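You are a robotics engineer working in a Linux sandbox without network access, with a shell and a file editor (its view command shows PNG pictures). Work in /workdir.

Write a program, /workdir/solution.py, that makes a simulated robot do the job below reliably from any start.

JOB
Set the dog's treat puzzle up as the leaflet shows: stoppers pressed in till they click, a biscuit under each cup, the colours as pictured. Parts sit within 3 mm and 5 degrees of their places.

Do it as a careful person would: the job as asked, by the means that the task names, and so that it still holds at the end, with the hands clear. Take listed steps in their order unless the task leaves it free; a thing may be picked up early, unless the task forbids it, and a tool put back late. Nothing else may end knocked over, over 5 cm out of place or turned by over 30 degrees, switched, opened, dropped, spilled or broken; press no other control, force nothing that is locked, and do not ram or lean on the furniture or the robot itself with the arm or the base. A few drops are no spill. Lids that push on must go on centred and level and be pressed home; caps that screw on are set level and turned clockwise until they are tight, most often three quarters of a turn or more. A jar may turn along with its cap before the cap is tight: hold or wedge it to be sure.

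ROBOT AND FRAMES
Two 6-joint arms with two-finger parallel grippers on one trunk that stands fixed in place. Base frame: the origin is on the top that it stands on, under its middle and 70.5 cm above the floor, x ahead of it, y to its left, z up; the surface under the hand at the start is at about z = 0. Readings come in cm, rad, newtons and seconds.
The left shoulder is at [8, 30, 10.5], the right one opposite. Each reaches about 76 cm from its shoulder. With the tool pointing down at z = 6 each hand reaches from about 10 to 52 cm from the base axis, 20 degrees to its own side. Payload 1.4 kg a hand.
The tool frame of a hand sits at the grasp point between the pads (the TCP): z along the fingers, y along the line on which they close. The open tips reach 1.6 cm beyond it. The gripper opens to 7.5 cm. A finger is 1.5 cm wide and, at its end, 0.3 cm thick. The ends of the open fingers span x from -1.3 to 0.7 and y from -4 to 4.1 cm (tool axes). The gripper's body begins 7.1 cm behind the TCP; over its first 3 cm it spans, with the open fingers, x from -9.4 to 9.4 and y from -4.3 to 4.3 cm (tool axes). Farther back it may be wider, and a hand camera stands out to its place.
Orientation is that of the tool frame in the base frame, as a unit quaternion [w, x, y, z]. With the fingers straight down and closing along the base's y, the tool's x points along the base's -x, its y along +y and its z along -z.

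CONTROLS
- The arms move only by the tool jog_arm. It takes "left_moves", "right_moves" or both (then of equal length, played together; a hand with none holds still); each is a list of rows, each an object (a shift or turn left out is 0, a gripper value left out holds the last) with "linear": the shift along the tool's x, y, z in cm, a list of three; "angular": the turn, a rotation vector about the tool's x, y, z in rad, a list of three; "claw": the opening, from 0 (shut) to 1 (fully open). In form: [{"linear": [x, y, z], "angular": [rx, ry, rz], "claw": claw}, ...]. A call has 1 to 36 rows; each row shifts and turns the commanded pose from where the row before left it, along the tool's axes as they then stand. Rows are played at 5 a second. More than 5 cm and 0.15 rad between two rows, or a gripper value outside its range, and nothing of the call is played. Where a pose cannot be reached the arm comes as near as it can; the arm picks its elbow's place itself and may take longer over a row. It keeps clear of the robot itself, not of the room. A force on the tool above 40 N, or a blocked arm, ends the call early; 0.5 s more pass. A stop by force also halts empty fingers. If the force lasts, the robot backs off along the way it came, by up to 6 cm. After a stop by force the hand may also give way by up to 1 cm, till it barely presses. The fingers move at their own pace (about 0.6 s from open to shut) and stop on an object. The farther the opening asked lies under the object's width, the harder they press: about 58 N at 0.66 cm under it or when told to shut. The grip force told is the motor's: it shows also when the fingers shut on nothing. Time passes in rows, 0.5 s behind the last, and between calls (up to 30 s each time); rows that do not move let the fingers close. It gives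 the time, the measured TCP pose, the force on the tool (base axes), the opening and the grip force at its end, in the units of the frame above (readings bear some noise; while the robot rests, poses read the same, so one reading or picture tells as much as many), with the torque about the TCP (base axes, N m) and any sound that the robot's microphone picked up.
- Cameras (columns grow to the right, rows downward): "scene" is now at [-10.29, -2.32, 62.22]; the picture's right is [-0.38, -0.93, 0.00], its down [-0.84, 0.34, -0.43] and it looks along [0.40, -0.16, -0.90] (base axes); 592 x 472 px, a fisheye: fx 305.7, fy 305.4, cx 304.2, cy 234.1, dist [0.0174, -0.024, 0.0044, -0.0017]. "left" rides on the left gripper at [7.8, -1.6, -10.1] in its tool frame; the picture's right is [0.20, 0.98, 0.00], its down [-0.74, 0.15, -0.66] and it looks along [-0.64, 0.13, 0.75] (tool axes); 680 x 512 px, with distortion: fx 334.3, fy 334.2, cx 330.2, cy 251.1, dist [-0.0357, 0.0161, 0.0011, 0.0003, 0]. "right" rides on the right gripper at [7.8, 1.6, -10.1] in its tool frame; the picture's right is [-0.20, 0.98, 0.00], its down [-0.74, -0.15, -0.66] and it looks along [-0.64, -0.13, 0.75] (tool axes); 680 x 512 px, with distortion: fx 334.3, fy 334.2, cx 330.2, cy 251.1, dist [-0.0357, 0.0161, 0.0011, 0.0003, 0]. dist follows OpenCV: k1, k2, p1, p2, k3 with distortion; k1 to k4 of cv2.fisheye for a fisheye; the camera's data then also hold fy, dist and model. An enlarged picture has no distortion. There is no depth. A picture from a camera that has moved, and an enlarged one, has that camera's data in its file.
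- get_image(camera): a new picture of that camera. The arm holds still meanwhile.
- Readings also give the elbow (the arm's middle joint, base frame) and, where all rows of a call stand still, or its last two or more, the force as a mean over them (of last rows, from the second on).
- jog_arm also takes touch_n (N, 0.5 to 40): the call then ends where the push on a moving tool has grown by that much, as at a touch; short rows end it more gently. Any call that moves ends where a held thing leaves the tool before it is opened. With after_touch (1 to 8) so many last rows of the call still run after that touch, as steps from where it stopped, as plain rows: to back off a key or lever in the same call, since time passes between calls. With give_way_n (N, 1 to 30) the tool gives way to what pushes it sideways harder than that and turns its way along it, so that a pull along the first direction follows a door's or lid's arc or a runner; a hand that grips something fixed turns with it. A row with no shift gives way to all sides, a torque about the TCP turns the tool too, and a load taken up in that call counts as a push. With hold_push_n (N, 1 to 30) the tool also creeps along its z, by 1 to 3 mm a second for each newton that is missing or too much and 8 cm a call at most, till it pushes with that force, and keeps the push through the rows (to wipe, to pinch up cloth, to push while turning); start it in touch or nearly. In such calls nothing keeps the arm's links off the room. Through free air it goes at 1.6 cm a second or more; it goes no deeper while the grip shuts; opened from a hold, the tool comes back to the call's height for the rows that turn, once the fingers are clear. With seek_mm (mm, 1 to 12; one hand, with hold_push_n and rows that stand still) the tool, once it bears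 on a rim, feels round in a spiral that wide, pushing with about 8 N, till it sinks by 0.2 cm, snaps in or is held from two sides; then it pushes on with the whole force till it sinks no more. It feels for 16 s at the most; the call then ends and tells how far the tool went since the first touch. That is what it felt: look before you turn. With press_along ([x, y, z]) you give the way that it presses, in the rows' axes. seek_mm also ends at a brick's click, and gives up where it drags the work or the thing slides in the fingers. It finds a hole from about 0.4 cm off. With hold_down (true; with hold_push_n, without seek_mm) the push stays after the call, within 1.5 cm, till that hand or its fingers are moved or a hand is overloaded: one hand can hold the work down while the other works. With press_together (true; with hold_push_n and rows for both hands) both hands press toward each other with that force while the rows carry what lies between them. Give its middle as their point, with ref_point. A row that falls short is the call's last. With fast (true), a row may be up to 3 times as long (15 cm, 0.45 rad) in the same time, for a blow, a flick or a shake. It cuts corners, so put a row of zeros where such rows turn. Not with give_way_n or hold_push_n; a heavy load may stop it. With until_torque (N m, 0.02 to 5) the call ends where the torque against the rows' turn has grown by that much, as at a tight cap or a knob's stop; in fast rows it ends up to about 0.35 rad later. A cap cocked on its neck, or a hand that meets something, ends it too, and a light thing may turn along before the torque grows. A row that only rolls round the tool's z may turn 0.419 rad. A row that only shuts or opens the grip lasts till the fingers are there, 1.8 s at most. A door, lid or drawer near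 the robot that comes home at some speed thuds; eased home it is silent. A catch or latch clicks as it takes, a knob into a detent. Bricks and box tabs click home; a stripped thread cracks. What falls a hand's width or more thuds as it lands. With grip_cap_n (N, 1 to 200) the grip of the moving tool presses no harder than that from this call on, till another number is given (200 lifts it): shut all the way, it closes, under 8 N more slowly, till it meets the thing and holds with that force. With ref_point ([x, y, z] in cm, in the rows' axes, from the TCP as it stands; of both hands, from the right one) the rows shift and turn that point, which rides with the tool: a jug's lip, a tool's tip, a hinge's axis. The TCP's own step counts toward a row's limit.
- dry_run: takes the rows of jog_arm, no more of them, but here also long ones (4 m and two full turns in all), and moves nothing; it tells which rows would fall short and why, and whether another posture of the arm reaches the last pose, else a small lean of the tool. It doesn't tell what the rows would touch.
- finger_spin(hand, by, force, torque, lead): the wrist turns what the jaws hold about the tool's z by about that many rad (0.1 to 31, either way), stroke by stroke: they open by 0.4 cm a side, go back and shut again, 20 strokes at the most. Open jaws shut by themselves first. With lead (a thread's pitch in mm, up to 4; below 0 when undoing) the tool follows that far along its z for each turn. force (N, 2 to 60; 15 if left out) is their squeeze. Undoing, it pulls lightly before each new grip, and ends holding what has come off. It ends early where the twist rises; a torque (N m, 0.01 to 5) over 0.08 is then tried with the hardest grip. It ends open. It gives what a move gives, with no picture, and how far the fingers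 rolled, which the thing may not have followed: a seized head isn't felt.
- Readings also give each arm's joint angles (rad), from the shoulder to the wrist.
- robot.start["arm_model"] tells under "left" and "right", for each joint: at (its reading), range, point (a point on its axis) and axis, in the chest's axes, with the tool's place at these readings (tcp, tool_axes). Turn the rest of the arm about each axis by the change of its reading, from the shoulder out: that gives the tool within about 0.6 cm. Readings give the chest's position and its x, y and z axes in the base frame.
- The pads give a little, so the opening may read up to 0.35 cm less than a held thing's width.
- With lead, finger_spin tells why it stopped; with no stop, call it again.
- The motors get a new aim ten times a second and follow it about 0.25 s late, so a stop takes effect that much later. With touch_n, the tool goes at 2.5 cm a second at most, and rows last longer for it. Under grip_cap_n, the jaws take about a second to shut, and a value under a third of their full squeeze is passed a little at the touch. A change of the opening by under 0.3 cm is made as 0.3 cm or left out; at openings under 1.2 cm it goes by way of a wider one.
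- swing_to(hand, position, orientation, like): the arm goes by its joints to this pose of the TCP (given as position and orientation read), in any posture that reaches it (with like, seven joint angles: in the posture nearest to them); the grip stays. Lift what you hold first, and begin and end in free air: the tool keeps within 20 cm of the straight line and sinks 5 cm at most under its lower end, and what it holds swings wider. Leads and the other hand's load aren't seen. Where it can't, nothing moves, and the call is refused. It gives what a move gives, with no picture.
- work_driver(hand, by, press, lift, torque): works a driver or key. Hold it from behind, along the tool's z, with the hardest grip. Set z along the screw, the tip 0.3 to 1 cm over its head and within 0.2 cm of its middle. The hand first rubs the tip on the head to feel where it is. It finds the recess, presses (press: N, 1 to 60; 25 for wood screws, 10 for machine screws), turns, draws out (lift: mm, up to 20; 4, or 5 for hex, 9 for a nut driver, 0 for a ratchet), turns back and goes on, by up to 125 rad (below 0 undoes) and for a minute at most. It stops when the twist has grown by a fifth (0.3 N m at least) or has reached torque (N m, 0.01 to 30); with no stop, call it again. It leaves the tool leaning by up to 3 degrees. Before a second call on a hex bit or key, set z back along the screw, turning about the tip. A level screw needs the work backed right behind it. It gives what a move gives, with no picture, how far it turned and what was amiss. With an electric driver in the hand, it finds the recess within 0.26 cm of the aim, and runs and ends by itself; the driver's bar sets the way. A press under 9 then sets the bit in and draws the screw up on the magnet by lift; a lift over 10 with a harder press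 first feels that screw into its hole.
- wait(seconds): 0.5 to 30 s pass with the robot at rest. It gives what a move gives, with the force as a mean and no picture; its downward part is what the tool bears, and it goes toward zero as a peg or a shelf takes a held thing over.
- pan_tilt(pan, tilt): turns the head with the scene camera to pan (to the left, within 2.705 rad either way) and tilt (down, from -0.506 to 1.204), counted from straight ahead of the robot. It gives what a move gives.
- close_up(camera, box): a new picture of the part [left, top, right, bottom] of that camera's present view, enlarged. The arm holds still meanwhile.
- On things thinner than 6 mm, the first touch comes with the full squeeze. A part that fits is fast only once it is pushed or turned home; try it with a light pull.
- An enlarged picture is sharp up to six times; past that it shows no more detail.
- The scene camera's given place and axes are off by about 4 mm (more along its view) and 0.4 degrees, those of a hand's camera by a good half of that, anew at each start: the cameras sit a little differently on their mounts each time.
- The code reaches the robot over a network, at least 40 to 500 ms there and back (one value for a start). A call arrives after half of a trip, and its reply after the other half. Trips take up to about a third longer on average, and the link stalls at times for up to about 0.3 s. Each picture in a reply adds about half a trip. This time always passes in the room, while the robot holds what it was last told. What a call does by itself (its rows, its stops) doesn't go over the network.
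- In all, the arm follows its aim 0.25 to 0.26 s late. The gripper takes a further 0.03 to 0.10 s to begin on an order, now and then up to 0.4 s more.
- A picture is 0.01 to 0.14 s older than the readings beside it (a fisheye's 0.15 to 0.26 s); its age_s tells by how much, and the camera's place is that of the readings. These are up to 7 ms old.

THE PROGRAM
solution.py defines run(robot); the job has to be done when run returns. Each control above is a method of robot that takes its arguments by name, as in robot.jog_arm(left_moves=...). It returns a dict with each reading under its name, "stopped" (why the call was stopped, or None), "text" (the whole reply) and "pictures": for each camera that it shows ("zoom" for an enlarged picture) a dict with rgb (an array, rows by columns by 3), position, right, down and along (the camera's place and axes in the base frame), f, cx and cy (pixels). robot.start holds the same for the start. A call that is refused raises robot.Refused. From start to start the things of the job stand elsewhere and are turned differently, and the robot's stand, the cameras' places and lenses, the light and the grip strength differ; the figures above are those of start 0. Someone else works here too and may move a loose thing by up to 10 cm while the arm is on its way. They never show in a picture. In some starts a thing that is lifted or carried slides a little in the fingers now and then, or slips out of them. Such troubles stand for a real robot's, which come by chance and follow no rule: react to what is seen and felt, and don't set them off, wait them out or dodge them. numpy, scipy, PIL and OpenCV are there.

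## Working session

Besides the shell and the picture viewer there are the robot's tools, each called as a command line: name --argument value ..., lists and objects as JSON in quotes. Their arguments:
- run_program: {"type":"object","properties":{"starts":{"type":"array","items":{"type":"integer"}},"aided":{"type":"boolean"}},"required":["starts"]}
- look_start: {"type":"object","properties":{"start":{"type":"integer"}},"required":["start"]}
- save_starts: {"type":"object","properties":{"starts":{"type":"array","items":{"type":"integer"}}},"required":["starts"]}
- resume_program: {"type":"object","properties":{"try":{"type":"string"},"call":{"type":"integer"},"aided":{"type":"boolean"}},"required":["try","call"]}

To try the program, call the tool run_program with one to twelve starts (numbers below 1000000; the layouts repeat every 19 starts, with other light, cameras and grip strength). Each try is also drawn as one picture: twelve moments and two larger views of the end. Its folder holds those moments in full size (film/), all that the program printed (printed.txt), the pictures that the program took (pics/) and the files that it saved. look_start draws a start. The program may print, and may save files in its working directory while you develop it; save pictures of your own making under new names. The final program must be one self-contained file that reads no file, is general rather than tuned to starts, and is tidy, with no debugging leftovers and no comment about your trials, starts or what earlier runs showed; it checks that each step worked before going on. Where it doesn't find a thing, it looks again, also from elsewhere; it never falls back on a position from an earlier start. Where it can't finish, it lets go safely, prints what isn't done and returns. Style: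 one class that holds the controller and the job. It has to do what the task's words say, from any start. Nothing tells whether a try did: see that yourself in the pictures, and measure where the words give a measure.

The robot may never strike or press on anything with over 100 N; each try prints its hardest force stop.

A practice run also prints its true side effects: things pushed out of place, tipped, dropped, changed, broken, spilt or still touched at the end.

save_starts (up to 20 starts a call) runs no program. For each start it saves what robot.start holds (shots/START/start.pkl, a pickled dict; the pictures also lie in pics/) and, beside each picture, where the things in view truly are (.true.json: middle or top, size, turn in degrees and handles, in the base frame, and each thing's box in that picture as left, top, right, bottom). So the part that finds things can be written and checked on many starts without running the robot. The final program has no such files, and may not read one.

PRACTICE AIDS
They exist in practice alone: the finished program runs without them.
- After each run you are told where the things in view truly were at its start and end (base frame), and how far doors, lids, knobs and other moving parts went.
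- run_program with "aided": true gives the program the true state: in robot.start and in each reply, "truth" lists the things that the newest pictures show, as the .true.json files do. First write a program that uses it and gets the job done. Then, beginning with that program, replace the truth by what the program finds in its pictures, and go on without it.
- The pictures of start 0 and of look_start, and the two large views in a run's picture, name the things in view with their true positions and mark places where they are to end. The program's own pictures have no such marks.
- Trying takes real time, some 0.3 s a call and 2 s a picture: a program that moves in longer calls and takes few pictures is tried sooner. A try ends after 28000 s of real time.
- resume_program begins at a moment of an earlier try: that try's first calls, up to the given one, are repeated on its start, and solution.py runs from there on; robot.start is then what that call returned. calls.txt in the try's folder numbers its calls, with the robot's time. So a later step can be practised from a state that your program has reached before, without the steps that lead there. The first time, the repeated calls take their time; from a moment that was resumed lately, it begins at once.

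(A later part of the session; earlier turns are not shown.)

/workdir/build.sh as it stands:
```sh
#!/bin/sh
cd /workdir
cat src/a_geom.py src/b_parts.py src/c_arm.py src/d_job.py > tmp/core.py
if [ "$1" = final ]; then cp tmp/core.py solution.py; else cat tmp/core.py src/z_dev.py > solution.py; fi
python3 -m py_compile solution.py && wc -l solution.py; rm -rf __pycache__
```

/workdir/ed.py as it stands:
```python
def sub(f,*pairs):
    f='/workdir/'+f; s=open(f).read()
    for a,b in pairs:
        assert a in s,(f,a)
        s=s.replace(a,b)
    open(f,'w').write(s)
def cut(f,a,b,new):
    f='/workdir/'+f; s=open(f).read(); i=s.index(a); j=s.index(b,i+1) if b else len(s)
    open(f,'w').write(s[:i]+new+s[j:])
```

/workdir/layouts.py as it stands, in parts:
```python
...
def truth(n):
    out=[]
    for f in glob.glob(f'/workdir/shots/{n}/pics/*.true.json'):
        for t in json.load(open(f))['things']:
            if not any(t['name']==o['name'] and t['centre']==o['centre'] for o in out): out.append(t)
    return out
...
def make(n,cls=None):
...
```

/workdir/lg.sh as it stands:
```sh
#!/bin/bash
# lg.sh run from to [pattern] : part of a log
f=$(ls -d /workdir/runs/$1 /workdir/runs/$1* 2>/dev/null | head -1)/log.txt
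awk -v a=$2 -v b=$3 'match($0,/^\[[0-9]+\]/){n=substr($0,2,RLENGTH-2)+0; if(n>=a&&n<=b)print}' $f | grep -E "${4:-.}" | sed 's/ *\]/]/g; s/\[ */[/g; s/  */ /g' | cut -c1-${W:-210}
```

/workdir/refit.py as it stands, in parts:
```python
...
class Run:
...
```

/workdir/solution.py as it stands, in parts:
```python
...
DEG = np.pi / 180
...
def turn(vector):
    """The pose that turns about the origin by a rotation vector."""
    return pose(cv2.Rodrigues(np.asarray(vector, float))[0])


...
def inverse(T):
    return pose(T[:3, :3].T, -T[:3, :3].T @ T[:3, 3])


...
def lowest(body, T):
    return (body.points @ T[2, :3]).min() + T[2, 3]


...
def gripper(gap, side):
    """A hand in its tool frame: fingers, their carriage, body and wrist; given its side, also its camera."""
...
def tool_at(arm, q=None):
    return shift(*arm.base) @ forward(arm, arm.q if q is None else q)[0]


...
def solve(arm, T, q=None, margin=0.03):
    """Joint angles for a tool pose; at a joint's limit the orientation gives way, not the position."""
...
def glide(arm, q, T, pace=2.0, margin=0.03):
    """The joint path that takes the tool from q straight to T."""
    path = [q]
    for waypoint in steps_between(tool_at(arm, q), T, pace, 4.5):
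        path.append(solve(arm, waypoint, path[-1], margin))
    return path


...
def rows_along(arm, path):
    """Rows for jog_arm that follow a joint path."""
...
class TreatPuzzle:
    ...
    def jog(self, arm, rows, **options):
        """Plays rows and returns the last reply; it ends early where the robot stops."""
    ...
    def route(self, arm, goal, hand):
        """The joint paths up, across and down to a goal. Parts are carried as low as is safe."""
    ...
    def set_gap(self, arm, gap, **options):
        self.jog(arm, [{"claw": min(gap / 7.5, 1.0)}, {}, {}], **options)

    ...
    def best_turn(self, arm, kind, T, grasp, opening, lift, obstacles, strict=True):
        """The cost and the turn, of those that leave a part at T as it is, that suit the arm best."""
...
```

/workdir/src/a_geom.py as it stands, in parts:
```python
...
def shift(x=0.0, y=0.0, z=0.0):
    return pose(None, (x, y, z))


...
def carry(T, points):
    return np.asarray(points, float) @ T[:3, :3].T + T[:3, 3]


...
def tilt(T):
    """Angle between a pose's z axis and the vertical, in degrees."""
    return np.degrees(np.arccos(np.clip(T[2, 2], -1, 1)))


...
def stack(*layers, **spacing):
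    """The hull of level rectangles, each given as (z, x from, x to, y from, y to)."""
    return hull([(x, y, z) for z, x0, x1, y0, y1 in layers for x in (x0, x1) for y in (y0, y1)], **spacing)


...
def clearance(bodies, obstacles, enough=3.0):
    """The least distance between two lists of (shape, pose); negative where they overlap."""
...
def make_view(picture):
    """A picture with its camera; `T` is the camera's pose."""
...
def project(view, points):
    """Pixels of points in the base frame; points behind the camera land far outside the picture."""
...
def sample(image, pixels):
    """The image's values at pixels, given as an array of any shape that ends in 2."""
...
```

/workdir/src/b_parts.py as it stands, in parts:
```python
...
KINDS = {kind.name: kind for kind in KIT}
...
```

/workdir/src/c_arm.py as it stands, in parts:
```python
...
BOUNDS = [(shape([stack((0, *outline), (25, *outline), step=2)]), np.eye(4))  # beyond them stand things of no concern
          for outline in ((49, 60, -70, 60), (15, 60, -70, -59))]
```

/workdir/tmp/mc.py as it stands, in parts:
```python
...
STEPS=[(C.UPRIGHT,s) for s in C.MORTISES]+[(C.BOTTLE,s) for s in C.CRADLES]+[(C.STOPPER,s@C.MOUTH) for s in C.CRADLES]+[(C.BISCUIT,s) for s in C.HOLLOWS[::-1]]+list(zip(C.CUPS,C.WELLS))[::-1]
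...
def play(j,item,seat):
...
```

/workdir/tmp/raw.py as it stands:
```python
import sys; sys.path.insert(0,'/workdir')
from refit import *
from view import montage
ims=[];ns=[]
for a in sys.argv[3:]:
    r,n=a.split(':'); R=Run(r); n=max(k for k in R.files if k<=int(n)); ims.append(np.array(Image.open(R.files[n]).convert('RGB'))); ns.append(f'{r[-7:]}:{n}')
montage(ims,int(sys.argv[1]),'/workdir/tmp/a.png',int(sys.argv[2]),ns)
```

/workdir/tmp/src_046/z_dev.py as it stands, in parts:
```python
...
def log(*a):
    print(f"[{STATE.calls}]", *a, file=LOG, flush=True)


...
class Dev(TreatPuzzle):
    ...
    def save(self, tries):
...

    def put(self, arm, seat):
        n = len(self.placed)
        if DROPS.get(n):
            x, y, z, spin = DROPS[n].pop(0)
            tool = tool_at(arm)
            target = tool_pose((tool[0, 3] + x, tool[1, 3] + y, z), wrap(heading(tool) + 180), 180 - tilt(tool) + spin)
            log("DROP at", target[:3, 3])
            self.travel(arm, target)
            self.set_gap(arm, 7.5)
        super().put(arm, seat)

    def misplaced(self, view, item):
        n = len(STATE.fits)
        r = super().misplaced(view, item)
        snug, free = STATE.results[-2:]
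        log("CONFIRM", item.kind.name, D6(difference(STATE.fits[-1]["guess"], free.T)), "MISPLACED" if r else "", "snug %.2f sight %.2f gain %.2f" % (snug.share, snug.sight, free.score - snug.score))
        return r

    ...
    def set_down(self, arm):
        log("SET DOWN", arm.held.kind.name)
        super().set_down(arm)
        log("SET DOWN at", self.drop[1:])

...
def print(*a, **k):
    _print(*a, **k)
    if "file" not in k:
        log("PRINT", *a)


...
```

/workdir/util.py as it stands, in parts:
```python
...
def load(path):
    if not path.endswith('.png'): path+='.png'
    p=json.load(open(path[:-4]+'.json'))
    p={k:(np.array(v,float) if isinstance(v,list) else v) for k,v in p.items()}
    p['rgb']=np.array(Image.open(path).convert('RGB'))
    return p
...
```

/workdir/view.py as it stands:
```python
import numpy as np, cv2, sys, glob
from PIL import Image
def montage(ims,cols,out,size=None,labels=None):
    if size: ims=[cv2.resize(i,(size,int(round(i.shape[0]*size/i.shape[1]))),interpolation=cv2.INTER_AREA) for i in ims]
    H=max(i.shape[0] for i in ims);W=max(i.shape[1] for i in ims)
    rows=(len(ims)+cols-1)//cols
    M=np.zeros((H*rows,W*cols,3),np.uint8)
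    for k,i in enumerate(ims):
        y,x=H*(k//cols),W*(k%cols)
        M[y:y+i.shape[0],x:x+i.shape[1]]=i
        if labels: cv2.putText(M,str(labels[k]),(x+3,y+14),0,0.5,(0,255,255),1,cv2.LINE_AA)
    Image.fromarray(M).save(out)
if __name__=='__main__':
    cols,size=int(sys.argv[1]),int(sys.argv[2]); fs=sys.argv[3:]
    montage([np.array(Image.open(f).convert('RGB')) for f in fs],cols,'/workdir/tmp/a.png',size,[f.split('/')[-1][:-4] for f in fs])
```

```bash
cd /workdir && python3 - <<'E'
from layouts import *
own=('puzzle','treat','dog','hiding','bottle','upright tray','crank','drawer')
for n in range(19):
    T=truth(n); j=make(n)
    print(n,'B',j.board.T[:2,3].round(),'U',j.trays[0][1][:2,3].round(),'Lx',j.leaflet and j.leaflet.T[:2,3].round(),[(t['name'][:10],[round(c) for c in t['centre'][:2]],[round(c) for c in t['size']]) for t in T if not any(o in t['name'] for o in own) and t['centre'][1]>-70])
E
```

```text
0 B [30. -8.] U [ 31. -42.] Lx [44. 19.] []
1 B [28. -8.] U [ 31. -42.] Lx [44. 18.] []
2 B [ 28. -14.] U [ 31. -48.] Lx None []
3 B [30. -9.] U [ 32. -40.] Lx None []
4 B [30. -6.] U [ 31. -36.] Lx [44. 23.] []
5 B [ 31. -10.] U [ 31. -42.] Lx [44. 18.] []
6 B [29. -9.] U [ 32. -40.] Lx [44. 20.] []
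7 B [ 30. -13.] U [ 31. -45.] Lx None []
8 B [ 31. -10.] U [ 31. -41.] Lx None []
9 B [30. -9.] U [ 32. -40.] Lx None []
10 B [ 30. -10.] U [ 32. -40.] Lx None []
11 B [ 29. -10.] U [ 31. -40.] Lx None []
12 B [31. -8.] U [ 30. -42.] Lx [44. 18.] []
13 B [29. -9.] U [ 32. -40.] Lx None []
14 B [29. -9.] U [ 31. -42.] Lx [44. 18.] []
15 B [ 32. -10.] U [ 30. -41.] Lx [44. 18.] []
16 B [ 30. -14.] U [ 31. -45.] Lx None []
17 B [23. -3.] U [ 27. -35.] Lx [40. 23.] [('coffee pad', [35, -58], [4, 4, 1])]
18 B [30. -8.] U [ 31. -40.] Lx [44. 18.] []
```

```bash
cd /workdir && python3 - <<'E'
from layouts import *
from view import montage
ims=[];ns=[]
for n in (0,2,4,7,10,15,17,18):
    S=pickle.load(open(f'shots/{n}/start.pkl','rb')); p=S['pictures']['scene']; v=C.make_view(p)
    X,Y=np.meshgrid(np.arange(70,-10,-0.2),np.arange(60,-100,-0.2),indexing='ij')
    px=C.project(v,np.stack([X,Y,0*X],-1)); im=C.sample(p['rgb'].astype(np.float32),px).clip(0,255).astype(np.uint8).copy()
    import cv2
    for x in (14,49): cv2.line(im,(0,int((70-x)*5)),(800,int((70-x)*5)),(0,255,255),1)
    for y in (41,-53,-59): cv2.line(im,(int((60-y)*5),0),(int((60-y)*5),400),(0,255,255),1)
    ims.append(im); ns.append(str(n))
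im=np.vstack([np.hstack(ims[i:i+2]) for i in range(0,8,2)]); Image.fromarray(im).save('tmp/a.png')
E
```

```text
(no output)
```

View /workdir/tmp/a.png

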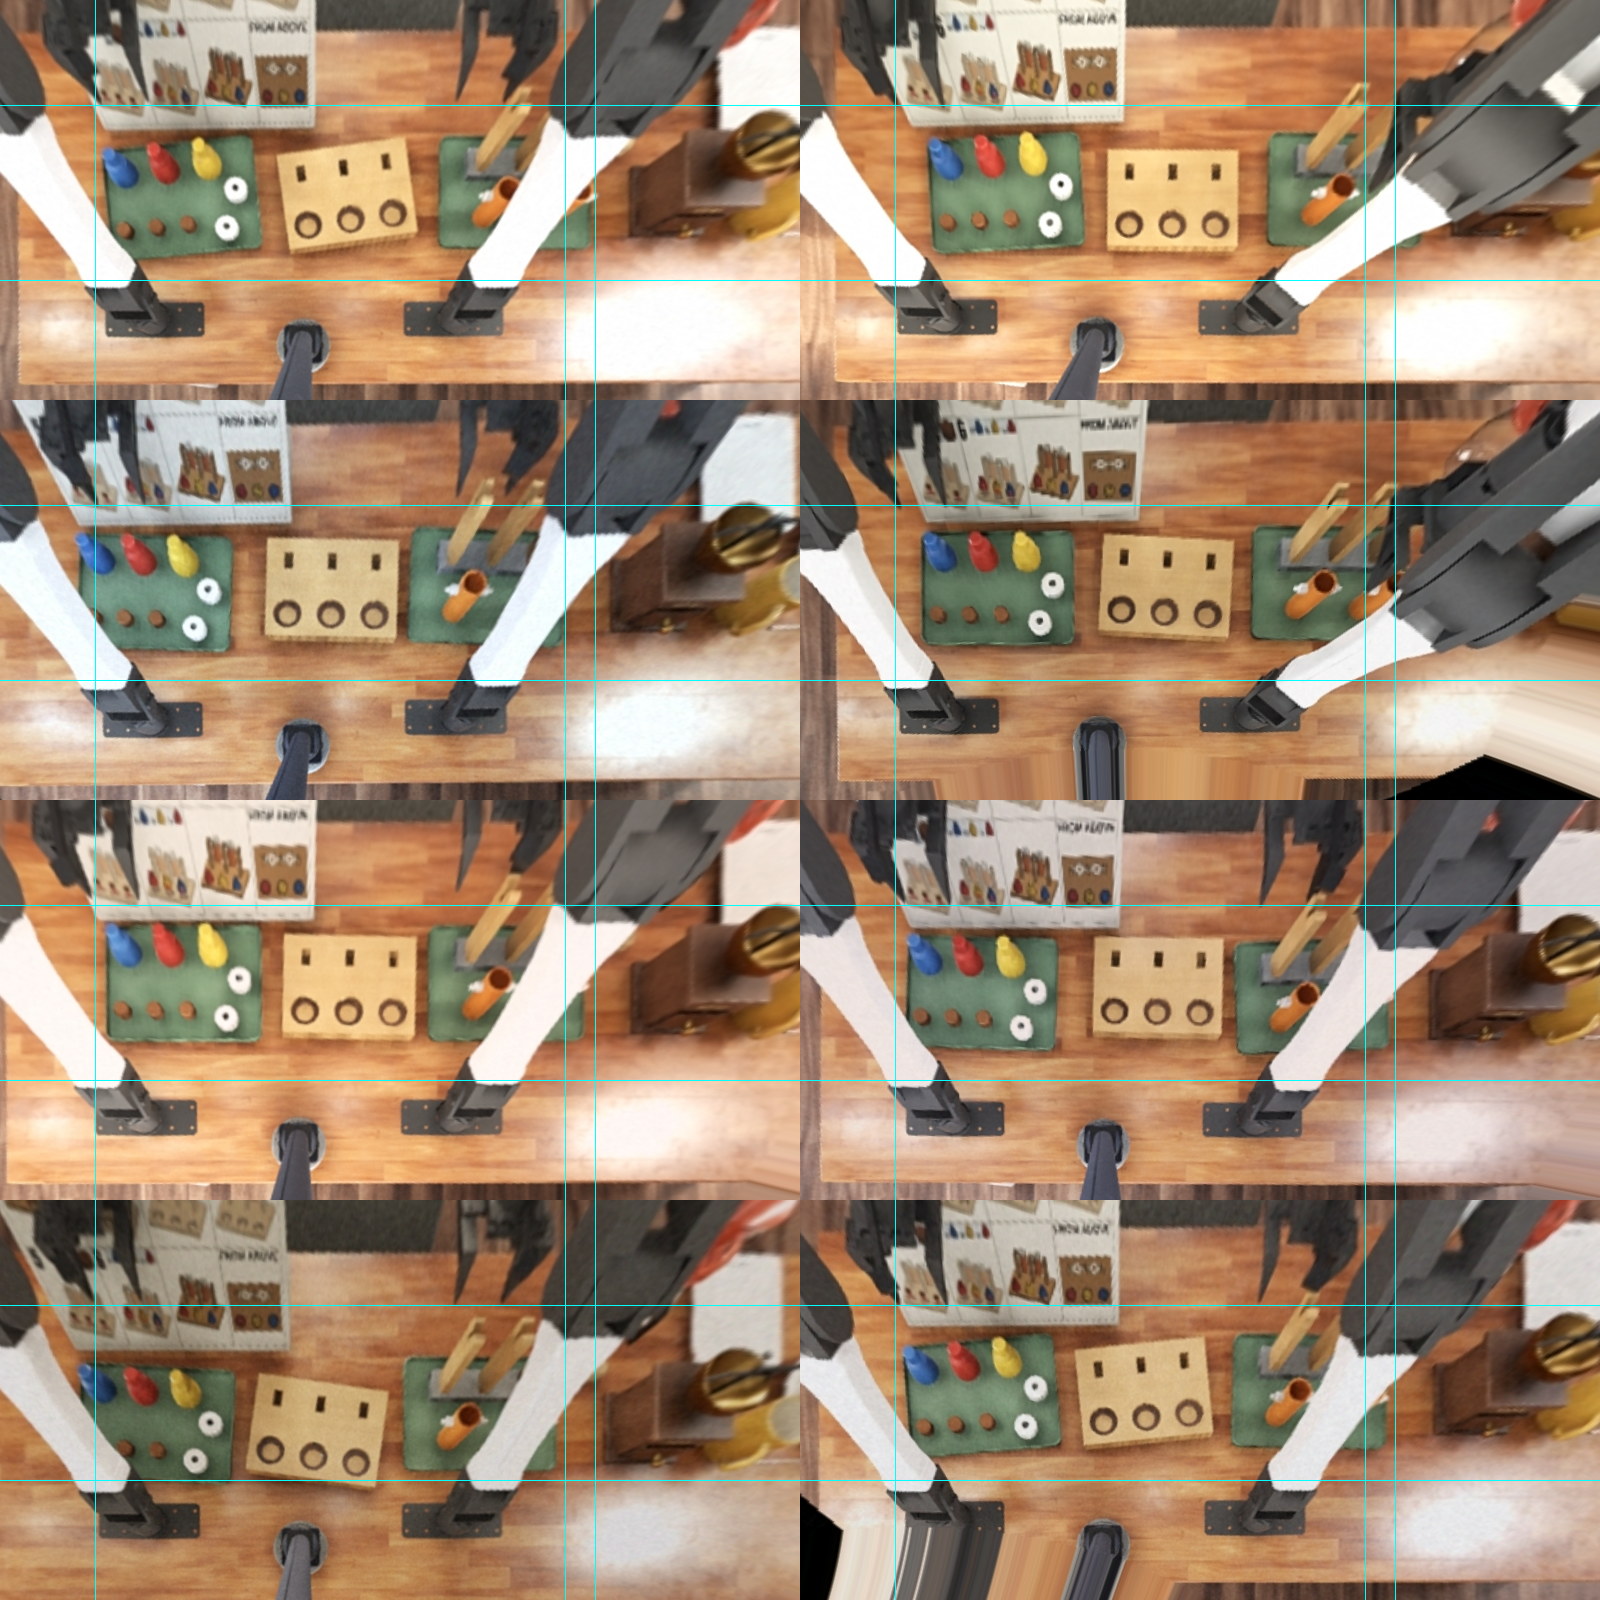

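```bash
cd /workdir && python3 - <<'E'
from ed import *
sub('src/c_arm.py',("((49, 60, -70, 60), (15, 60, -70, -59))","((49, 60, -70, 60), (18, 60, -70, -59), (42, 60, -60, -48))"))
E
./build.sh; cat > tmp/mc2.py <<'E'
import sys; sys.path.insert(0,'/workdir/tmp')
from mc import *
for n in (1,12,17,2):
    L=pickle.load(open(f'/workdir/tmp/loose_045_start{n}.pkl','rb'))
    for i,x in enumerate(L):
        kind=C.KINDS[x[0]]
        if C.tilt(x[1])<8: continue
        j=make(n); j.steps=STEPS; j.leaflet=j.leaflet or NS(kind=C.LEAFLET,T=C.shift(44,16,0))
        k=[s[0] for s in STEPS].index(kind); j.placed=[NS(kind=a,seat=b) for a,b in STEPS[:k]]
        done=[a for a,b in STEPS[:k]]
        j.loose=[l for l in j.loose if l.kind not in done and l.kind is not kind]
        item=NS(kind=kind,T=x[1],fallen=True); j.loose=[l for l in j.loose if C.clearance([(l.kind,l.T)],[(kind,x[1])])>0]+[item]
        ok,out=play(j,item,STEPS[k][1])
        print(n,kind.name,C.carry(x[1],kind.middle),round(C.tilt(x[1])),' | '.join(out),flush=True)
E
(timeout 560 python3 tmp/mc2.py > tmp/mc_a.txt 2>&1 &) ; timeout 560 python3 tmp/mc.py "[5,6,7,8,9,10,11,12]" 0 40 > tmp/mc_b.txt 2>&1; sleep 5; cat tmp/mc_a.txt tmp/mc_b.txt
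```

```text
1893 solution.py
1 upright [ 36.58 -24.76   2.29] 79 R l19>60 t0 z0.0 (41,-20) 1s | DIRECT
1 bottle [ 42.28 -33.79   3.53] 88 R l17>15 t90 z0.0 (29,-44) 6s | R l38>40 t15 z0.0 (14,-50) 2s | DIRECT
1 stopper [35.16  9.74  2.03] 155 L l10>60 t105 z2.7 (29,16) 61s | L l25>50 t65 z0.3 (14,7) 3s | DIRECT
1 biscuit [29.46 24.26  1.54] 77 L l12>30 t35 z0.0 (29,22) 3s | DIRECT
1 upright [ 38.33 -39.36   2.82] 91 R l26>65 t0 z0.0 (17,-53) 2s | DIRECT
1 bottle [ 28.92 -38.4    2.68] 89 R l19>55 t15 z0.2 (14,-50) 2s | DIRECT
12 stopper [33.04  6.62  1.73] 9 DIRECT
12 biscuit [27.23 26.88  1.62] 74 L l9>30 t35 z0.0 (26,28) 3s | DIRECT
12 biscuit [31.75 16.76  1.14] 90 L l10>35 t45 z0.0 (26,28) 3s | DIRECT
12 blue cup [41.26 -2.43  5.3 ] 23 DIRECT
12 bottle [ 28.89 -41.92   2.36] 91 R l26>50 t15 z0.0 (14,-50) 2s | DIRECT
17 upright [ 33.99 -18.35   2.59] 85 R l31>55 t0 z0.0 (41,-17) 1s | DIRECT
17 upright [36.5   7.69 -0.01] 91 none 1s | none 1s
17 bottle [ 39.03 -28.53   3.19] 103 R l17>30 t90 z0.0 (41,-14) 3s | L l35>45 t10 z0.0 (23,37) 2s | DIRECT
17 bottle [ 46.41 -13.21   2.02] 90 R l20>20 t90 z-0.0 (38,-14) 5s | R l20>55 t15 z0.2 (23,-44) 3s | DIRECT
2 blue cup [42.24 25.71  2.72] 118 none 5s | none 5s
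4 L18 k5 stopper (36,-3,3.4) t180 dir178: none 5s | none 6s
25 L4 k6 stopper (30,21,1.4) t180 dir149: none 78s | none 76s
34 L1 k5 stopper (34,-5,3.4) t0 dir0: none 8s | none 8s
37 L12 k10 blue cu (29,25,2.5) t103 dir23: L l19>12 t103 z0.0 (26,22) 4s | L l8>60 t35 z0.0 (26,22) 2s | DIRECT
ok 37 of 40 detours [23 13  1]
```

```bash
cd /workdir && python3 - <<'E'
from ed import *
cut('src/z_dev.py','    def put(self, arm, seat):','    def misplaced(','''    def put(self, arm, seat):
        n = len(self.placed)
        if DROPS.get(n):
            share, z, spin = DROPS[n].pop(0)
            item, kind, goal = arm.held, arm.held.kind, self.board.T @ seat
            grasp = SimpleNamespace(T=inverse(item.grip), width=item.width)
            _, twist = self.best_turn(arm, kind, goal, grasp, 0.8, kind.hover, [], False)
            up, across, down = self.route(arm, solve(arm, shift(z=kind.hover) @ goal @ twist @ grasp.T), gripper(arm.gap, arm.side))
            path = up + across[:1 + int(len(across) * share)]
            path += glide(arm, path[-1], shift(z=z) @ tool_at(arm, path[-1]) @ turn(Y * -spin * DEG), margin=0.1)
            self.jog(arm, rows_along(arm, path))
            T = tool_at(arm) @ item.grip
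            log("DROP", kind.name, carry(T, kind.middle), "low %.1f tilt %.0f" % (lowest(kind, T), tilt(T)))
            self.set_gap(arm, 7.5)
        super().put(arm, seat)

''')
sub('src/z_dev.py',('''        log("SET DOWN at", self.drop[1:])''','''        log("SET DOWN at", np.array(self.drop[1:]), "rest tilt %.0f" % tilt(self.loose[-1].T))'''))
E
./build.sh; cat >> solution.py <<'E'


DROPS = {1: [(0.4, 0, 15)], 3: [(0.45, 1, 30)], 6: [(0.45, 0, 20)], 8: [(0.6, 2, 20)], 11: [(0.45, 2, 50)]}
E
```

```text
1898 solution.py
```

run_program --starts '[0,4,7,15]'

```text
start 0: the program ran to its end; ended at 2326 s after 728 calls; force stops 0; side effects: none; picture: runs/047_start0/film.png
truly, at the start (base frame, cm): puzzle board middle [29.7, -8.5, 1.2], turned -82.0 degrees; puzzle upright middle [36.0, -34.5, 7.6], turned -91.0 degrees; puzzle upright middle [35.9, -42.0, 7.6], turned -91.0 degrees; puzzle upright middle [35.8, -49.5, 7.6], turned -91.0 degrees; treat bottle middle [26.0, -35.7, 4.7], turned -91.0 degrees; treat bottle middle [25.9, -48.1, 4.7], turned -91.0 degrees; dog biscuit middle [23.2, 35.0, 1.3], turned -84.0 degrees; hiding cup middle [35.5, 27.2, 3.3], turned -84.0 degrees; dog biscuit middle [23.8, 28.8, 1.3], turned -84.0 degrees; hiding cup middle [36.3, 18.9, 3.3], turned -84.0 degrees; dog biscuit middle [24.4, 22.7, 1.3], turned -84.0 degrees; hiding cup middle [34.7, 35.5, 3.3], turned -84.0 degrees; bottle stopper middle [23.5, 14.9, 1.4], turned -84.0 degrees; bottle stopper middle [30.9, 13.2, 1.4], turned -84.0 degrees; treat tray middle [29.8, 24.1, 0.6], turned -84.0 degrees; treat puzzle leaflet middle [53.7, 18.8, 13.3], turned -90.0 degrees
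truly, at the end (base frame, cm): puzzle board middle [29.7, -8.5, 1.2], turned -82.0 degrees; puzzle upright middle [33.6, 0.5, 8.0], turned -82.0 degrees; puzzle upright middle [34.7, -7.8, 8.0], turned 98.0 degrees; puzzle upright middle [35.8, -16.0, 8.0], turned -82.0 degrees; treat bottle middle [35.3, -12.0, 10.8], turned -82.0 degrees; treat bottle middle [34.2, -3.6, 10.8], turned 98.0 degrees; dog biscuit middle [23.4, -0.7, 2.4], turned 104.0 degrees; hiding cup middle [35.4, 27.4, 3.3], turned -85.0 degrees; dog biscuit middle [24.7, -9.3, 2.4], turned 166.0 degrees; hiding cup middle [34.2, 8.1, 3.8], turned -161.0 degrees; hiding cup middle [25.9, -17.4, 4.7], turned -165.0 degrees; bottle stopper middle [35.3, -12.0, 15.3], turned -161.0 degrees; bottle stopper middle [34.2, -3.6, 15.3], turned -62.0 degrees; coffee mill crank middle [29.0, -78.7, 19.8], turned to 0.0 degrees (shut 0.0, open 360.0); coffee mill drawer middle [26.8, -72.0, 3.2], slid to 0.0 (shut 0.0, open 7.5); coffee mill middle [29.0, -72.0, 8.3], turned -90.0 degrees
truly, parts that move: coffee mill crank turns from 0 (shut) to 360 (open) degrees: 0 at the start, 0 to 0 on the way, 0 at the end; coffee mill drawer slides from 0 (shut) to 75 (open) mm: 0 at the start, 0 to 0 on the way, 0 at the end
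Setback: the upright has slipped out of the fingers
Setback: the bottle has slipped out of the fingers
Setback: no bottle is to be seen where one was expected
Setback: the stopper has slipped out of the fingers
Setback: the biscuit has slipped out of the fingers
Setback: neither arm can take the biscuit
Setback: the biscuit has slipped out of the fingers
Setback: the yellow cup has slipped out of the fingers
Setback: neither arm can take the yellow cup
Setback: neither arm can take the yellow cup
Setback: neither arm can take the yellow cup
Setback: neither arm can take the yellow cup
Setback: neither arm can take the yellow cup
Setback: neither arm can take the yellow cup
Setback: neither arm can take the yellow cup
Setback: neither arm can take the yellow cup
Given up: too many setbacks. Not in place: yellow cup, red cup.
calls 728 real 3357 s, cpu 1102 s

start 4: the program ran to its end; ended at 1411 s after 441 calls; force stops 0; side effects: none; picture: runs/047_start4/film.png
truly, at the start (base frame, cm): puzzle board middle [30.2, -5.7, 1.2], turned -92.0 degrees; puzzle upright middle [36.5, -28.7, 7.6], turned -93.0 degrees; puzzle upright middle [36.1, -36.2, 7.6], turned -93.0 degrees; puzzle upright middle [35.7, -43.7, 7.6], turned -93.0 degrees; treat bottle middle [26.4, -29.4, 4.7], turned -93.0 degrees; dog biscuit middle [25.8, 40.7, 1.3], turned -93.0 degrees; hiding cup middle [36.8, 31.2, 3.3], turned -93.0 degrees; dog biscuit middle [25.5, 34.5, 1.3], turned -93.0 degrees; hiding cup middle [36.5, 22.9, 3.3], turned -93.0 degrees; dog biscuit middle [25.2, 28.3, 1.3], turned -93.0 degrees; hiding cup middle [37.2, 39.5, 3.3], turned -93.0 degrees; bottle stopper middle [23.2, 20.8, 1.4], turned -93.0 degrees; bottle stopper middle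 [30.2, 17.9, 1.4], turned -93.0 degrees; treat tray middle [30.7, 28.9, 0.6], turned -93.0 degrees; upright tray middle [30.9, -35.9, 1.0], turned -93.0 degrees; treat puzzle leaflet middle [54.0, 23.0, 13.3], turned -90.0 degrees
truly, at the end (base frame, cm): puzzle board middle [30.2, -5.7, 1.2], turned -92.0 degrees; puzzle upright middle [35.5, 2.5, 8.0], turned -92.0 degrees; puzzle upright middle [35.2, -5.8, 8.0], turned -92.0 degrees; puzzle upright middle [34.9, -14.1, 8.0], turned -92.0 degrees; treat bottle middle [35.4, -1.6, 10.8], turned -92.0 degrees; treat bottle middle [35.0, -10.0, 10.8], turned 88.0 degrees; dog biscuit middle [25.8, 40.7, 1.3], turned -93.0 degrees; hiding cup middle [36.8, 31.2, 3.3], turned -93.0 degrees; dog biscuit middle [25.5, 34.5, 1.3], turned -93.0 degrees; hiding cup middle [36.5, 22.9, 3.3], turned -93.0 degrees; dog biscuit middle [25.2, 28.3, 1.3], turned -93.0 degrees; hiding cup middle [37.2, 39.5, 3.3], turned -93.0 degrees; bottle stopper middle [42.5, 0.8, 1.0], turned 82.0 degrees; bottle stopper middle [35.4, -1.6, 15.3], turned -93.0 degrees; coffee mill crank middle [29.0, -73.7, 19.8], turned to 0.0 degrees (shut 0.0, open 360.0); coffee mill drawer middle [26.8, -67.0, 3.2], slid to 0.0 (shut 0.0, open 7.5)
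truly, parts that move: coffee mill crank turns from 0 (shut) to 360 (open) degrees: 0 at the start, 0 to 0 on the way, 0 at the end; coffee mill drawer slides from 0 (shut) to 75 (open) mm: 0 at the start, 0 to 0 on the way, 0 at the end
Setback: the upright has slipped out of the fingers
Setback: no upright is to be seen where one was expected
Setback: the bottle has slipped out of the fingers
Setback: the stopper has slipped out of the fingers
Setback: neither arm can take the stopper
Setback: neither arm can take the stopper
Setback: neither arm can take the stopper
Setback: neither arm can take the stopper
Setback: neither arm can take the stopper
Setback: neither arm can take the stopper
Setback: neither arm can take the stopper
Setback: neither arm can take the stopper
Given up: too many setbacks. Not in place: stopper, biscuit, biscuit, biscuit, blue cup, yellow cup, red cup.
calls 441 real 2061 s, cpu 629 s

start 7: the program ran to its end; ended at 1937 s after 612 calls; force stops 0; side effects: none; picture: runs/047_start7/film.png
truly, at the start (base frame, cm): puzzle board middle [30.3, -13.0, 1.2], turned -94.0 degrees; puzzle upright middle [36.7, -37.8, 7.6], turned -91.0 degrees; puzzle upright middle [36.6, -45.3, 7.6], turned -91.0 degrees; puzzle upright middle [36.4, -52.8, 7.6], turned -91.0 degrees; treat bottle middle [26.7, -38.9, 4.7], turned -91.0 degrees; treat bottle middle [26.4, -51.3, 4.7], turned -91.0 degrees; dog biscuit middle [25.5, 31.3, 1.3], turned -90.0 degrees; hiding cup middle [37.0, 22.3, 3.3], turned -90.0 degrees; dog biscuit middle [25.5, 25.1, 1.3], turned -90.0 degrees; hiding cup middle [36.9, 14.0, 3.3], turned -90.0 degrees; dog biscuit middle [25.4, 18.9, 1.3], turned -90.0 degrees; hiding cup middle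 [37.0, 30.6, 3.3], turned -90.0 degrees; bottle stopper middle [23.7, 11.3, 1.4], turned -90.0 degrees; bottle stopper middle [30.9, 8.8, 1.4], turned -90.0 degrees; upright tray middle [31.4, -45.2, 1.0], turned -91.0 degrees; treat tray middle [31.0, 19.8, 0.6], turned -90.0 degrees
truly, at the end (base frame, cm): puzzle board middle [30.3, -13.0, 1.2], turned -94.0 degrees; puzzle upright middle [35.9, -5.0, 8.0], turned -93.0 degrees; puzzle upright middle [35.3, -13.4, 8.0], turned 86.0 degrees; puzzle upright middle [34.8, -21.6, 8.0], turned -94.0 degrees; treat bottle middle [35.7, -9.1, 10.8], turned -94.0 degrees; treat bottle middle [35.1, -17.6, 10.8], turned 86.0 degrees; dog biscuit middle [25.5, 31.3, 1.3], turned -90.0 degrees; hiding cup middle [37.0, 22.3, 3.3], turned -90.0 degrees; dog biscuit middle [36.3, 3.3, 0.9], turned 62.0 degrees; hiding cup middle [36.9, 14.0, 3.3], turned -90.0 degrees; dog biscuit middle [24.7, -21.0, 2.4], turned -154.0 degrees; hiding cup middle [37.0, 30.6, 3.3], turned -90.0 degrees; bottle stopper middle [35.1, -17.6, 15.3], turned 62.0 degrees; bottle stopper middle [35.7, -9.1, 15.3], turned -108.0 degrees; coffee mill crank middle [29.0, -83.7, 19.8], turned to 0.0 degrees (shut 0.0, open 360.0); coffee mill drawer middle [26.8, -77.0, 3.2], slid to 0.0 (shut 0.0, open 7.5)
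truly, parts that move: coffee mill crank turns from 0 (shut) to 360 (open) degrees: 0 at the start, 0 to 0 on the way, 0 at the end; coffee mill drawer slides from 0 (shut) to 75 (open) mm: 0 at the start, 0 to 0 on the way, 0 at the end
Setback: the upright has slipped out of the fingers
Setback: the upright has moved
Setback: the fingers missed the upright
Setback: the fingers missed the upright
Setback: neither arm can take the upright
Setback: the bottle has slipped out of the fingers
Setback: the stopper has slipped out of the fingers
Setback: the biscuit has slipped out of the fingers
Setback: neither arm can take the biscuit
Setback: neither arm can take the biscuit
Setback: neither arm can take the biscuit
Setback: neither arm can take the biscuit
Setback: neither arm can take the biscuit
Setback: neither arm can take the biscuit
Setback: neither arm can take the biscuit
Setback: neither arm can take the biscuit
Given up: too many setbacks. Not in place: biscuit, biscuit, blue cup, yellow cup, red cup.
calls 612 real 2729 s, cpu 833 s

start 15: the program ran to its end; ended at 389 s after 159 calls; force stops 0; side effects: none; picture: runs/047_start15/film.png
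truly, at the start (base frame, cm): puzzle board middle [31.5, -10.5, 1.2], turned -91.0 degrees; puzzle upright middle [35.4, -33.5, 7.6], turned -87.0 degrees; puzzle upright middle [35.7, -41.0, 7.6], turned -87.0 degrees; puzzle upright middle [36.1, -48.5, 7.6], turned -87.0 degrees; treat bottle middle [25.4, -35.3, 4.7], turned -87.0 degrees; dog biscuit middle [25.8, 36.1, 1.3], turned -92.0 degrees; hiding cup middle [37.0, 26.7, 3.3], turned -92.0 degrees; dog biscuit middle [25.6, 29.9, 1.3], turned -92.0 degrees; hiding cup middle [36.8, 18.4, 3.3], turned -92.0 degrees; dog biscuit middle [25.4, 23.7, 1.3], turned -92.0 degrees; hiding cup middle [37.3, 35.0, 3.3], turned -92.0 degrees; bottle stopper middle [23.5, 16.1, 1.4], turned -92.0 degrees; bottle stopper middle [30.6, 13.4, 1.4], turned -92.0 degrees; treat tray middle [31.0, 24.4, 0.6], turned -92.0 degrees; upright tray middle [30.5, -41.2, 1.0], turned -87.0 degrees; treat puzzle leaflet middle [54.0, 18.0, 13.3], turned -90.0 degrees
truly, at the end (base frame, cm): puzzle board middle [31.5, -10.5, 1.2], turned -91.0 degrees; puzzle upright middle [36.7, -2.3, 8.0], turned -91.0 degrees; puzzle upright middle [32.5, -30.0, 2.2], turned 93.0 degrees; puzzle upright middle [36.1, -48.5, 7.6], turned -87.0 degrees; treat bottle middle [25.4, -35.3, 4.7], turned -87.0 degrees; treat bottle middle [26.0, -47.7, 4.7], turned -87.0 degrees; dog biscuit middle [25.8, 36.1, 1.3], turned -92.0 degrees; hiding cup middle [37.0, 26.7, 3.3], turned -92.0 degrees; dog biscuit middle [25.6, 29.9, 1.3], turned -92.0 degrees; hiding cup middle [36.8, 18.4, 3.3], turned -92.0 degrees; dog biscuit middle [25.4, 23.7, 1.3], turned -92.0 degrees; hiding cup middle [37.3, 35.0, 3.3], turned -92.0 degrees; bottle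 stopper middle [23.5, 16.1, 1.4], turned -92.0 degrees; bottle stopper middle [30.6, 13.4, 1.4], turned -92.0 degrees; coffee mill crank middle [29.0, -78.7, 19.8], turned to 0.0 degrees (shut 0.0, open 360.0); coffee mill drawer middle [26.8, -72.0, 3.2], slid to 0.0 (shut 0.0, open 7.5)
truly, parts that move: coffee mill crank turns from 0 (shut) to 360 (open) degrees: 0 at the start, 0 to 0 on the way, 0 at the end; coffee mill drawer slides from 0 (shut) to 75 (open) mm: 0 at the start, 0 to 0 on the way, 0 at the end
Setback: the upright has slipped out of the fingers
Setback: neither arm can take the upright
Setback: neither arm can take the upright
Setback: neither arm can take the upright
Setback: neither arm can take the upright
Setback: neither arm can take the upright
Setback: neither arm can take the upright
Setback: neither arm can take the upright
Setback: neither arm can take the upright
Given up: too many setbacks. Not in place: upright, upright, bottle, bottle, stopper, stopper, biscuit, biscuit, biscuit, blue cup, yellow cup, red cup.
calls 159 real 733 s, cpu 229 s
```

```bash
cd /workdir; for s in 0 4 7 15; do echo "== $s"; W=150 ./lg.sh 047_start$s 0 999 "DROP|PRINT Setback: [^n]|PRINT Setback: no |PLAN DETOUR|SET DOWN at|KNOWN [a-ln-z]|SLID" | awk '{k=$0; sub(/^\[[0-9]+\] /,"",k); if(substr(k,1,14)!=substr(p,1,14)) print; p=k}' | head -42; done
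```

```text
== 0
[68] DROP upright [40.42 -30.44 18.29] low 11.0 tilt 12
[69] PRINT Setback: the upright has slipped out of the fingers
[85] KNOWN upright [32.69 -30.44 2.45] axis [-1. 0.03 -0.]
[85] PLAN DETOUR upright [39.79 -30.64 2.46] right yaw -1 lean 25 0.6s
[105] SET DOWN at [14. -53.] rest tilt 0
[115] SLID upright [0.16 0.04 -1.85] [0.07 0.25 -0.37]
[163] DROP bottle [32.37 -26.25 28.06] low 23.5 tilt 38
[164] PRINT Setback: the bottle has slipped out of the fingers
[246] KNOWN bottle [26.04 -24.64 3.58] axis [-0.94 0.19 0.29]
[246] PLAN DETOUR bottle [23.77 -24.18 4.27] right yaw -11 lean 23 1.1s
[269] SET DOWN at [13.79 -47.04] rest tilt 0
[336] DROP stopper [29.65 2.48 18.87] low 17.5 tilt 15
[337] PRINT Setback: the stopper has slipped out of the fingers
[354] KNOWN stopper [29.81 2.36 3.37] axis [0.02 -0.01 1.]
[354] KNOWN yellow cup [32.36 20.81 4.05] axis [-0.03 -0.01 1.]
[354] PLAN DETOUR stopper [29.79 2.37 2.39] right yaw 90 lean 5 2.3s
[376] SET DOWN at [14.08 -4.97] rest tilt 0
[461] DROP biscuit [32.07 4.73 28.57] low 27.2 tilt 31
[462] PRINT Setback: the biscuit has slipped out of the fingers
[478] KNOWN yellow cup [32.36 20.81 4.04] axis [-0.02 -0.01 1.]
[478] KNOWN biscuit [30.44 9.54 0.57] axis [0.05 0.16 0.99]
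[480] PLAN DETOUR biscuit [30.13 9.59 2.39] left yaw -97 lean 42 3.1s
[497] KNOWN yellow cup [32.39 20.83 3.99] axis [-0.02 -0.01 1.]
[497] KNOWN biscuit [30.39 9.91 1.92] axis [0.49 -0.25 -0.84]
[497] PLAN DETOUR biscuit [29.95 10.14 2.68] left yaw -27 lean 17 1.8s
[511] PRINT Setback: the biscuit has slipped out of the fingers
[528] KNOWN yellow cup [32.22 21.06 4.03] axis [-0.03 -0.01 1.]
[528] KNOWN biscuit [29.9 9.97 1.42] axis [-0.3 0.95 0.01]
[528] PLAN DETOUR biscuit [30.16 9.11 1.41] left yaw -69 lean 21 1.6s
[546] SET DOWN at [14.57 13.11] rest tilt 0
[628] DROP yellow cup [35.19 8.53 26.24] low 22.5 tilt 51
[629] PRINT Setback: the yellow cup has slipped out of the fingers
[645] KNOWN yellow cup [34.38 7.35 4.18] axis [0.69 0.7 -0.21]
[645] PLAN DETOUR yellow cup [32.42 5.37 4.77] left yaw 45 lean 22 1.1s
[661] KNOWN yellow cup [34.02 7.62 2.35] axis [-0.36 0.66 -0.65]
[681] PLAN DETOUR yellow cup [34.66 5.7 4.94] right yaw 129 lean 26 2.1s
[698] KNOWN yellow cup [33.63 7.1 2.97] axis [-0.25 0.4 -0.88]
== 4
[68] DROP upright [39.66 -27.88 18.62] low 11.4 tilt 12
[69] PRINT Setback: the upright has slipped out of the fingers
[85] KNOWN upright [42.87 -50.21 2.05] axis [0.64 -0.77 0.03]
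[85] PLAN DETOUR upright [38.34 -44.75 1.83] right yaw -50 lean 12 2.0s
[87] PRINT Setback: no upright is to be seen where one was expected
[103] KNOWN upright [35.75 -22.68 2.06] axis [-0.94 0.34 0.09]
[103] PLAN DETOUR upright [42.39 -25.12 1.45] right yaw -29 lean 33 0.8s
[120] SET DOWN at [14. -11.] rest tilt 0
[176] DROP bottle [31.68 -19.74 29.45] low 25.0 tilt 41
[177] PRINT Setback: the bottle has slipped out of the fingers
[193] KNOWN bottle [28.75 -23.22 2.48] axis [-1. 0.04 0.04]
[193] PLAN DETOUR bottle [26.35 -23.11 2.57] right yaw -3 lean 33 1.0s
[212] SET DOWN at [14.26 -46.43] rest tilt 0
[303] DROP stopper [37.22 9.97 18.29] low 16.9 tilt 19
[304] PRINT Setback: the stopper has slipped out of the fingers
[321] KNOWN stopper [42.7 0.61 0.83] axis [-0.01 -0. -1.]
== 7
[68] DROP upright [40.71 -34.4 17.81] low 10.6 tilt 11
[69] PRINT Setback: the upright has slipped out of the fingers
[86] KNOWN upright [33.11 -33.68 2.38] axis [-0.99 0.15 -0.]
[86] PLAN DETOUR upright [40.13 -34.74 2.39] right yaw -9 lean 5 1.7s
[99] PRINT Setback: the upright has moved
[113] KNOWN upright [29.45 -31.75 6.53] axis [0.99 -0.15 0.01]
[113] PLAN DETOUR upright [22.42 -30.7 6.49] right yaw -8 lean 4 0.8s
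[122] PRINT Setback: the fingers missed the upright
[136] KNOWN upright [29.2 -32.16 5.57] axis [0.99 -0.14 0.03]
[136] PLAN DETOUR upright [22.18 -31.18 5.35] right yaw -11 lean 24 0.5s
[146] PRINT Setback: the fingers missed the upright
[160] KNOWN upright [28.45 -31.16 8.27] axis [0.98 -0.18 -0.09]
[160] PLAN DETOUR upright [21.5 -29.87 8.93] right yaw -9 lean 10 0.8s
[182] KNOWN upright [33.14 -33.7 2.34] axis [-0.99 0.15 -0.]
[182] PLAN DETOUR upright [40.16 -34.76 2.35] right yaw -9 lean 5 1.1s
[199] SET DOWN at [10.68 -56.28] rest tilt 90
[199] PLAN DETOUR upright [10.68 -56.28 2.01] right yaw -119 lean 35 0.5s
[216] SET DOWN at [14. -50.] rest tilt 0
[276] DROP bottle [34.44 -28.26 27.66] low 23.2 tilt 42
[277] PRINT Setback: the bottle has slipped out of the fingers
[293] KNOWN bottle [28.1 -33.57 3.15] axis [-0.75 0.65 0.12]
[293] PLAN DETOUR bottle [26.3 -31.99 3.43] right yaw -41 lean 33 0.8s
[313] SET DOWN at [14.18 -46.62] rest tilt 0
[398] DROP stopper [32.43 -0.75 20.86] low 19.3 tilt 23
[399] PRINT Setback: the stopper has slipped out of the fingers
[415] KNOWN stopper [35.16 4.29 1.91] axis [-0.05 0.56 -0.83]
[415] PLAN DETOUR stopper [35.21 3.75 2.72] left yaw -85 lean 41 2.9s
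[435] SET DOWN at [31.54 40.76] rest tilt 0
[512] DROP biscuit [33.01 2.32 22.87] low 21.6 tilt 22
[513] PRINT Setback: the biscuit has slipped out of the fingers
[529] KNOWN biscuit [37.24 3.58 0.75] axis [-0.97 -0.18 0.18]
[583] PLAN DETOUR biscuit [38.6 3.76 -0.12] left yaw 9 lean 15 2.7s
[602] KNOWN biscuit [37.58 3.64 0.32] axis [-0.01 -0.03 -1.]
== 15
[47] SLID upright [-0.09 -0.03 -2.65] [-0.15 -0.56 0.15]
[69] DROP upright [39.23 -33.08 18.22] low 11.0 tilt 11
[70] PRINT Setback: the upright has slipped out of the fingers
[86] KNOWN upright [32.5 -31.04 2.18] axis [-1. -0.04 -0.]
```

```bash
cd /workdir && python3 tmp/raw.py 3 520 047_start0:639 047_start0:645 047_start0:647 047_start4:321 047_start7:529 047_start7:585 047_start15:86 047_start7:88 047_start7:99; for s in 0:645 7:529 15:86 4:321; do python3 - <<E
from refit import *
r,n="$s".split(':'); R=Run('047_start'+r); print(r,[(k,R.files[k].split('_')[-1][:-4]) for k in R.files if abs(k-int(n))<18])
E
done
```

```text
0 [(634, 'zoom'), (636, 'zoom'), (638, 'zoom'), (640, 'zoom'), (642, 'zoom'), (645, 'left'), (647, 'left'), (653, 'zoom'), (655, 'zoom'), (657, 'zoom'), (659, 'zoom'), (661, 'zoom')]
7 [(518, 'zoom'), (520, 'zoom'), (522, 'zoom'), (524, 'zoom'), (526, 'zoom'), (529, 'left'), (535, 'zoom'), (537, 'zoom'), (539, 'zoom'), (541, 'zoom'), (543, 'zoom'), (545, 'zoom')]
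15 [(75, 'zoom'), (77, 'zoom'), (79, 'zoom'), (81, 'zoom'), (83, 'zoom'), (86, 'right'), (91, 'zoom'), (93, 'zoom'), (95, 'zoom'), (97, 'zoom'), (99, 'zoom'), (101, 'zoom'), (103, 'zoom')]
4 [(310, 'zoom'), (312, 'zoom'), (314, 'zoom'), (316, 'zoom'), (318, 'zoom'), (321, 'left'), (326, 'zoom'), (328, 'zoom'), (330, 'zoom'), (332, 'zoom'), (334, 'zoom'), (337, 'left')]
```

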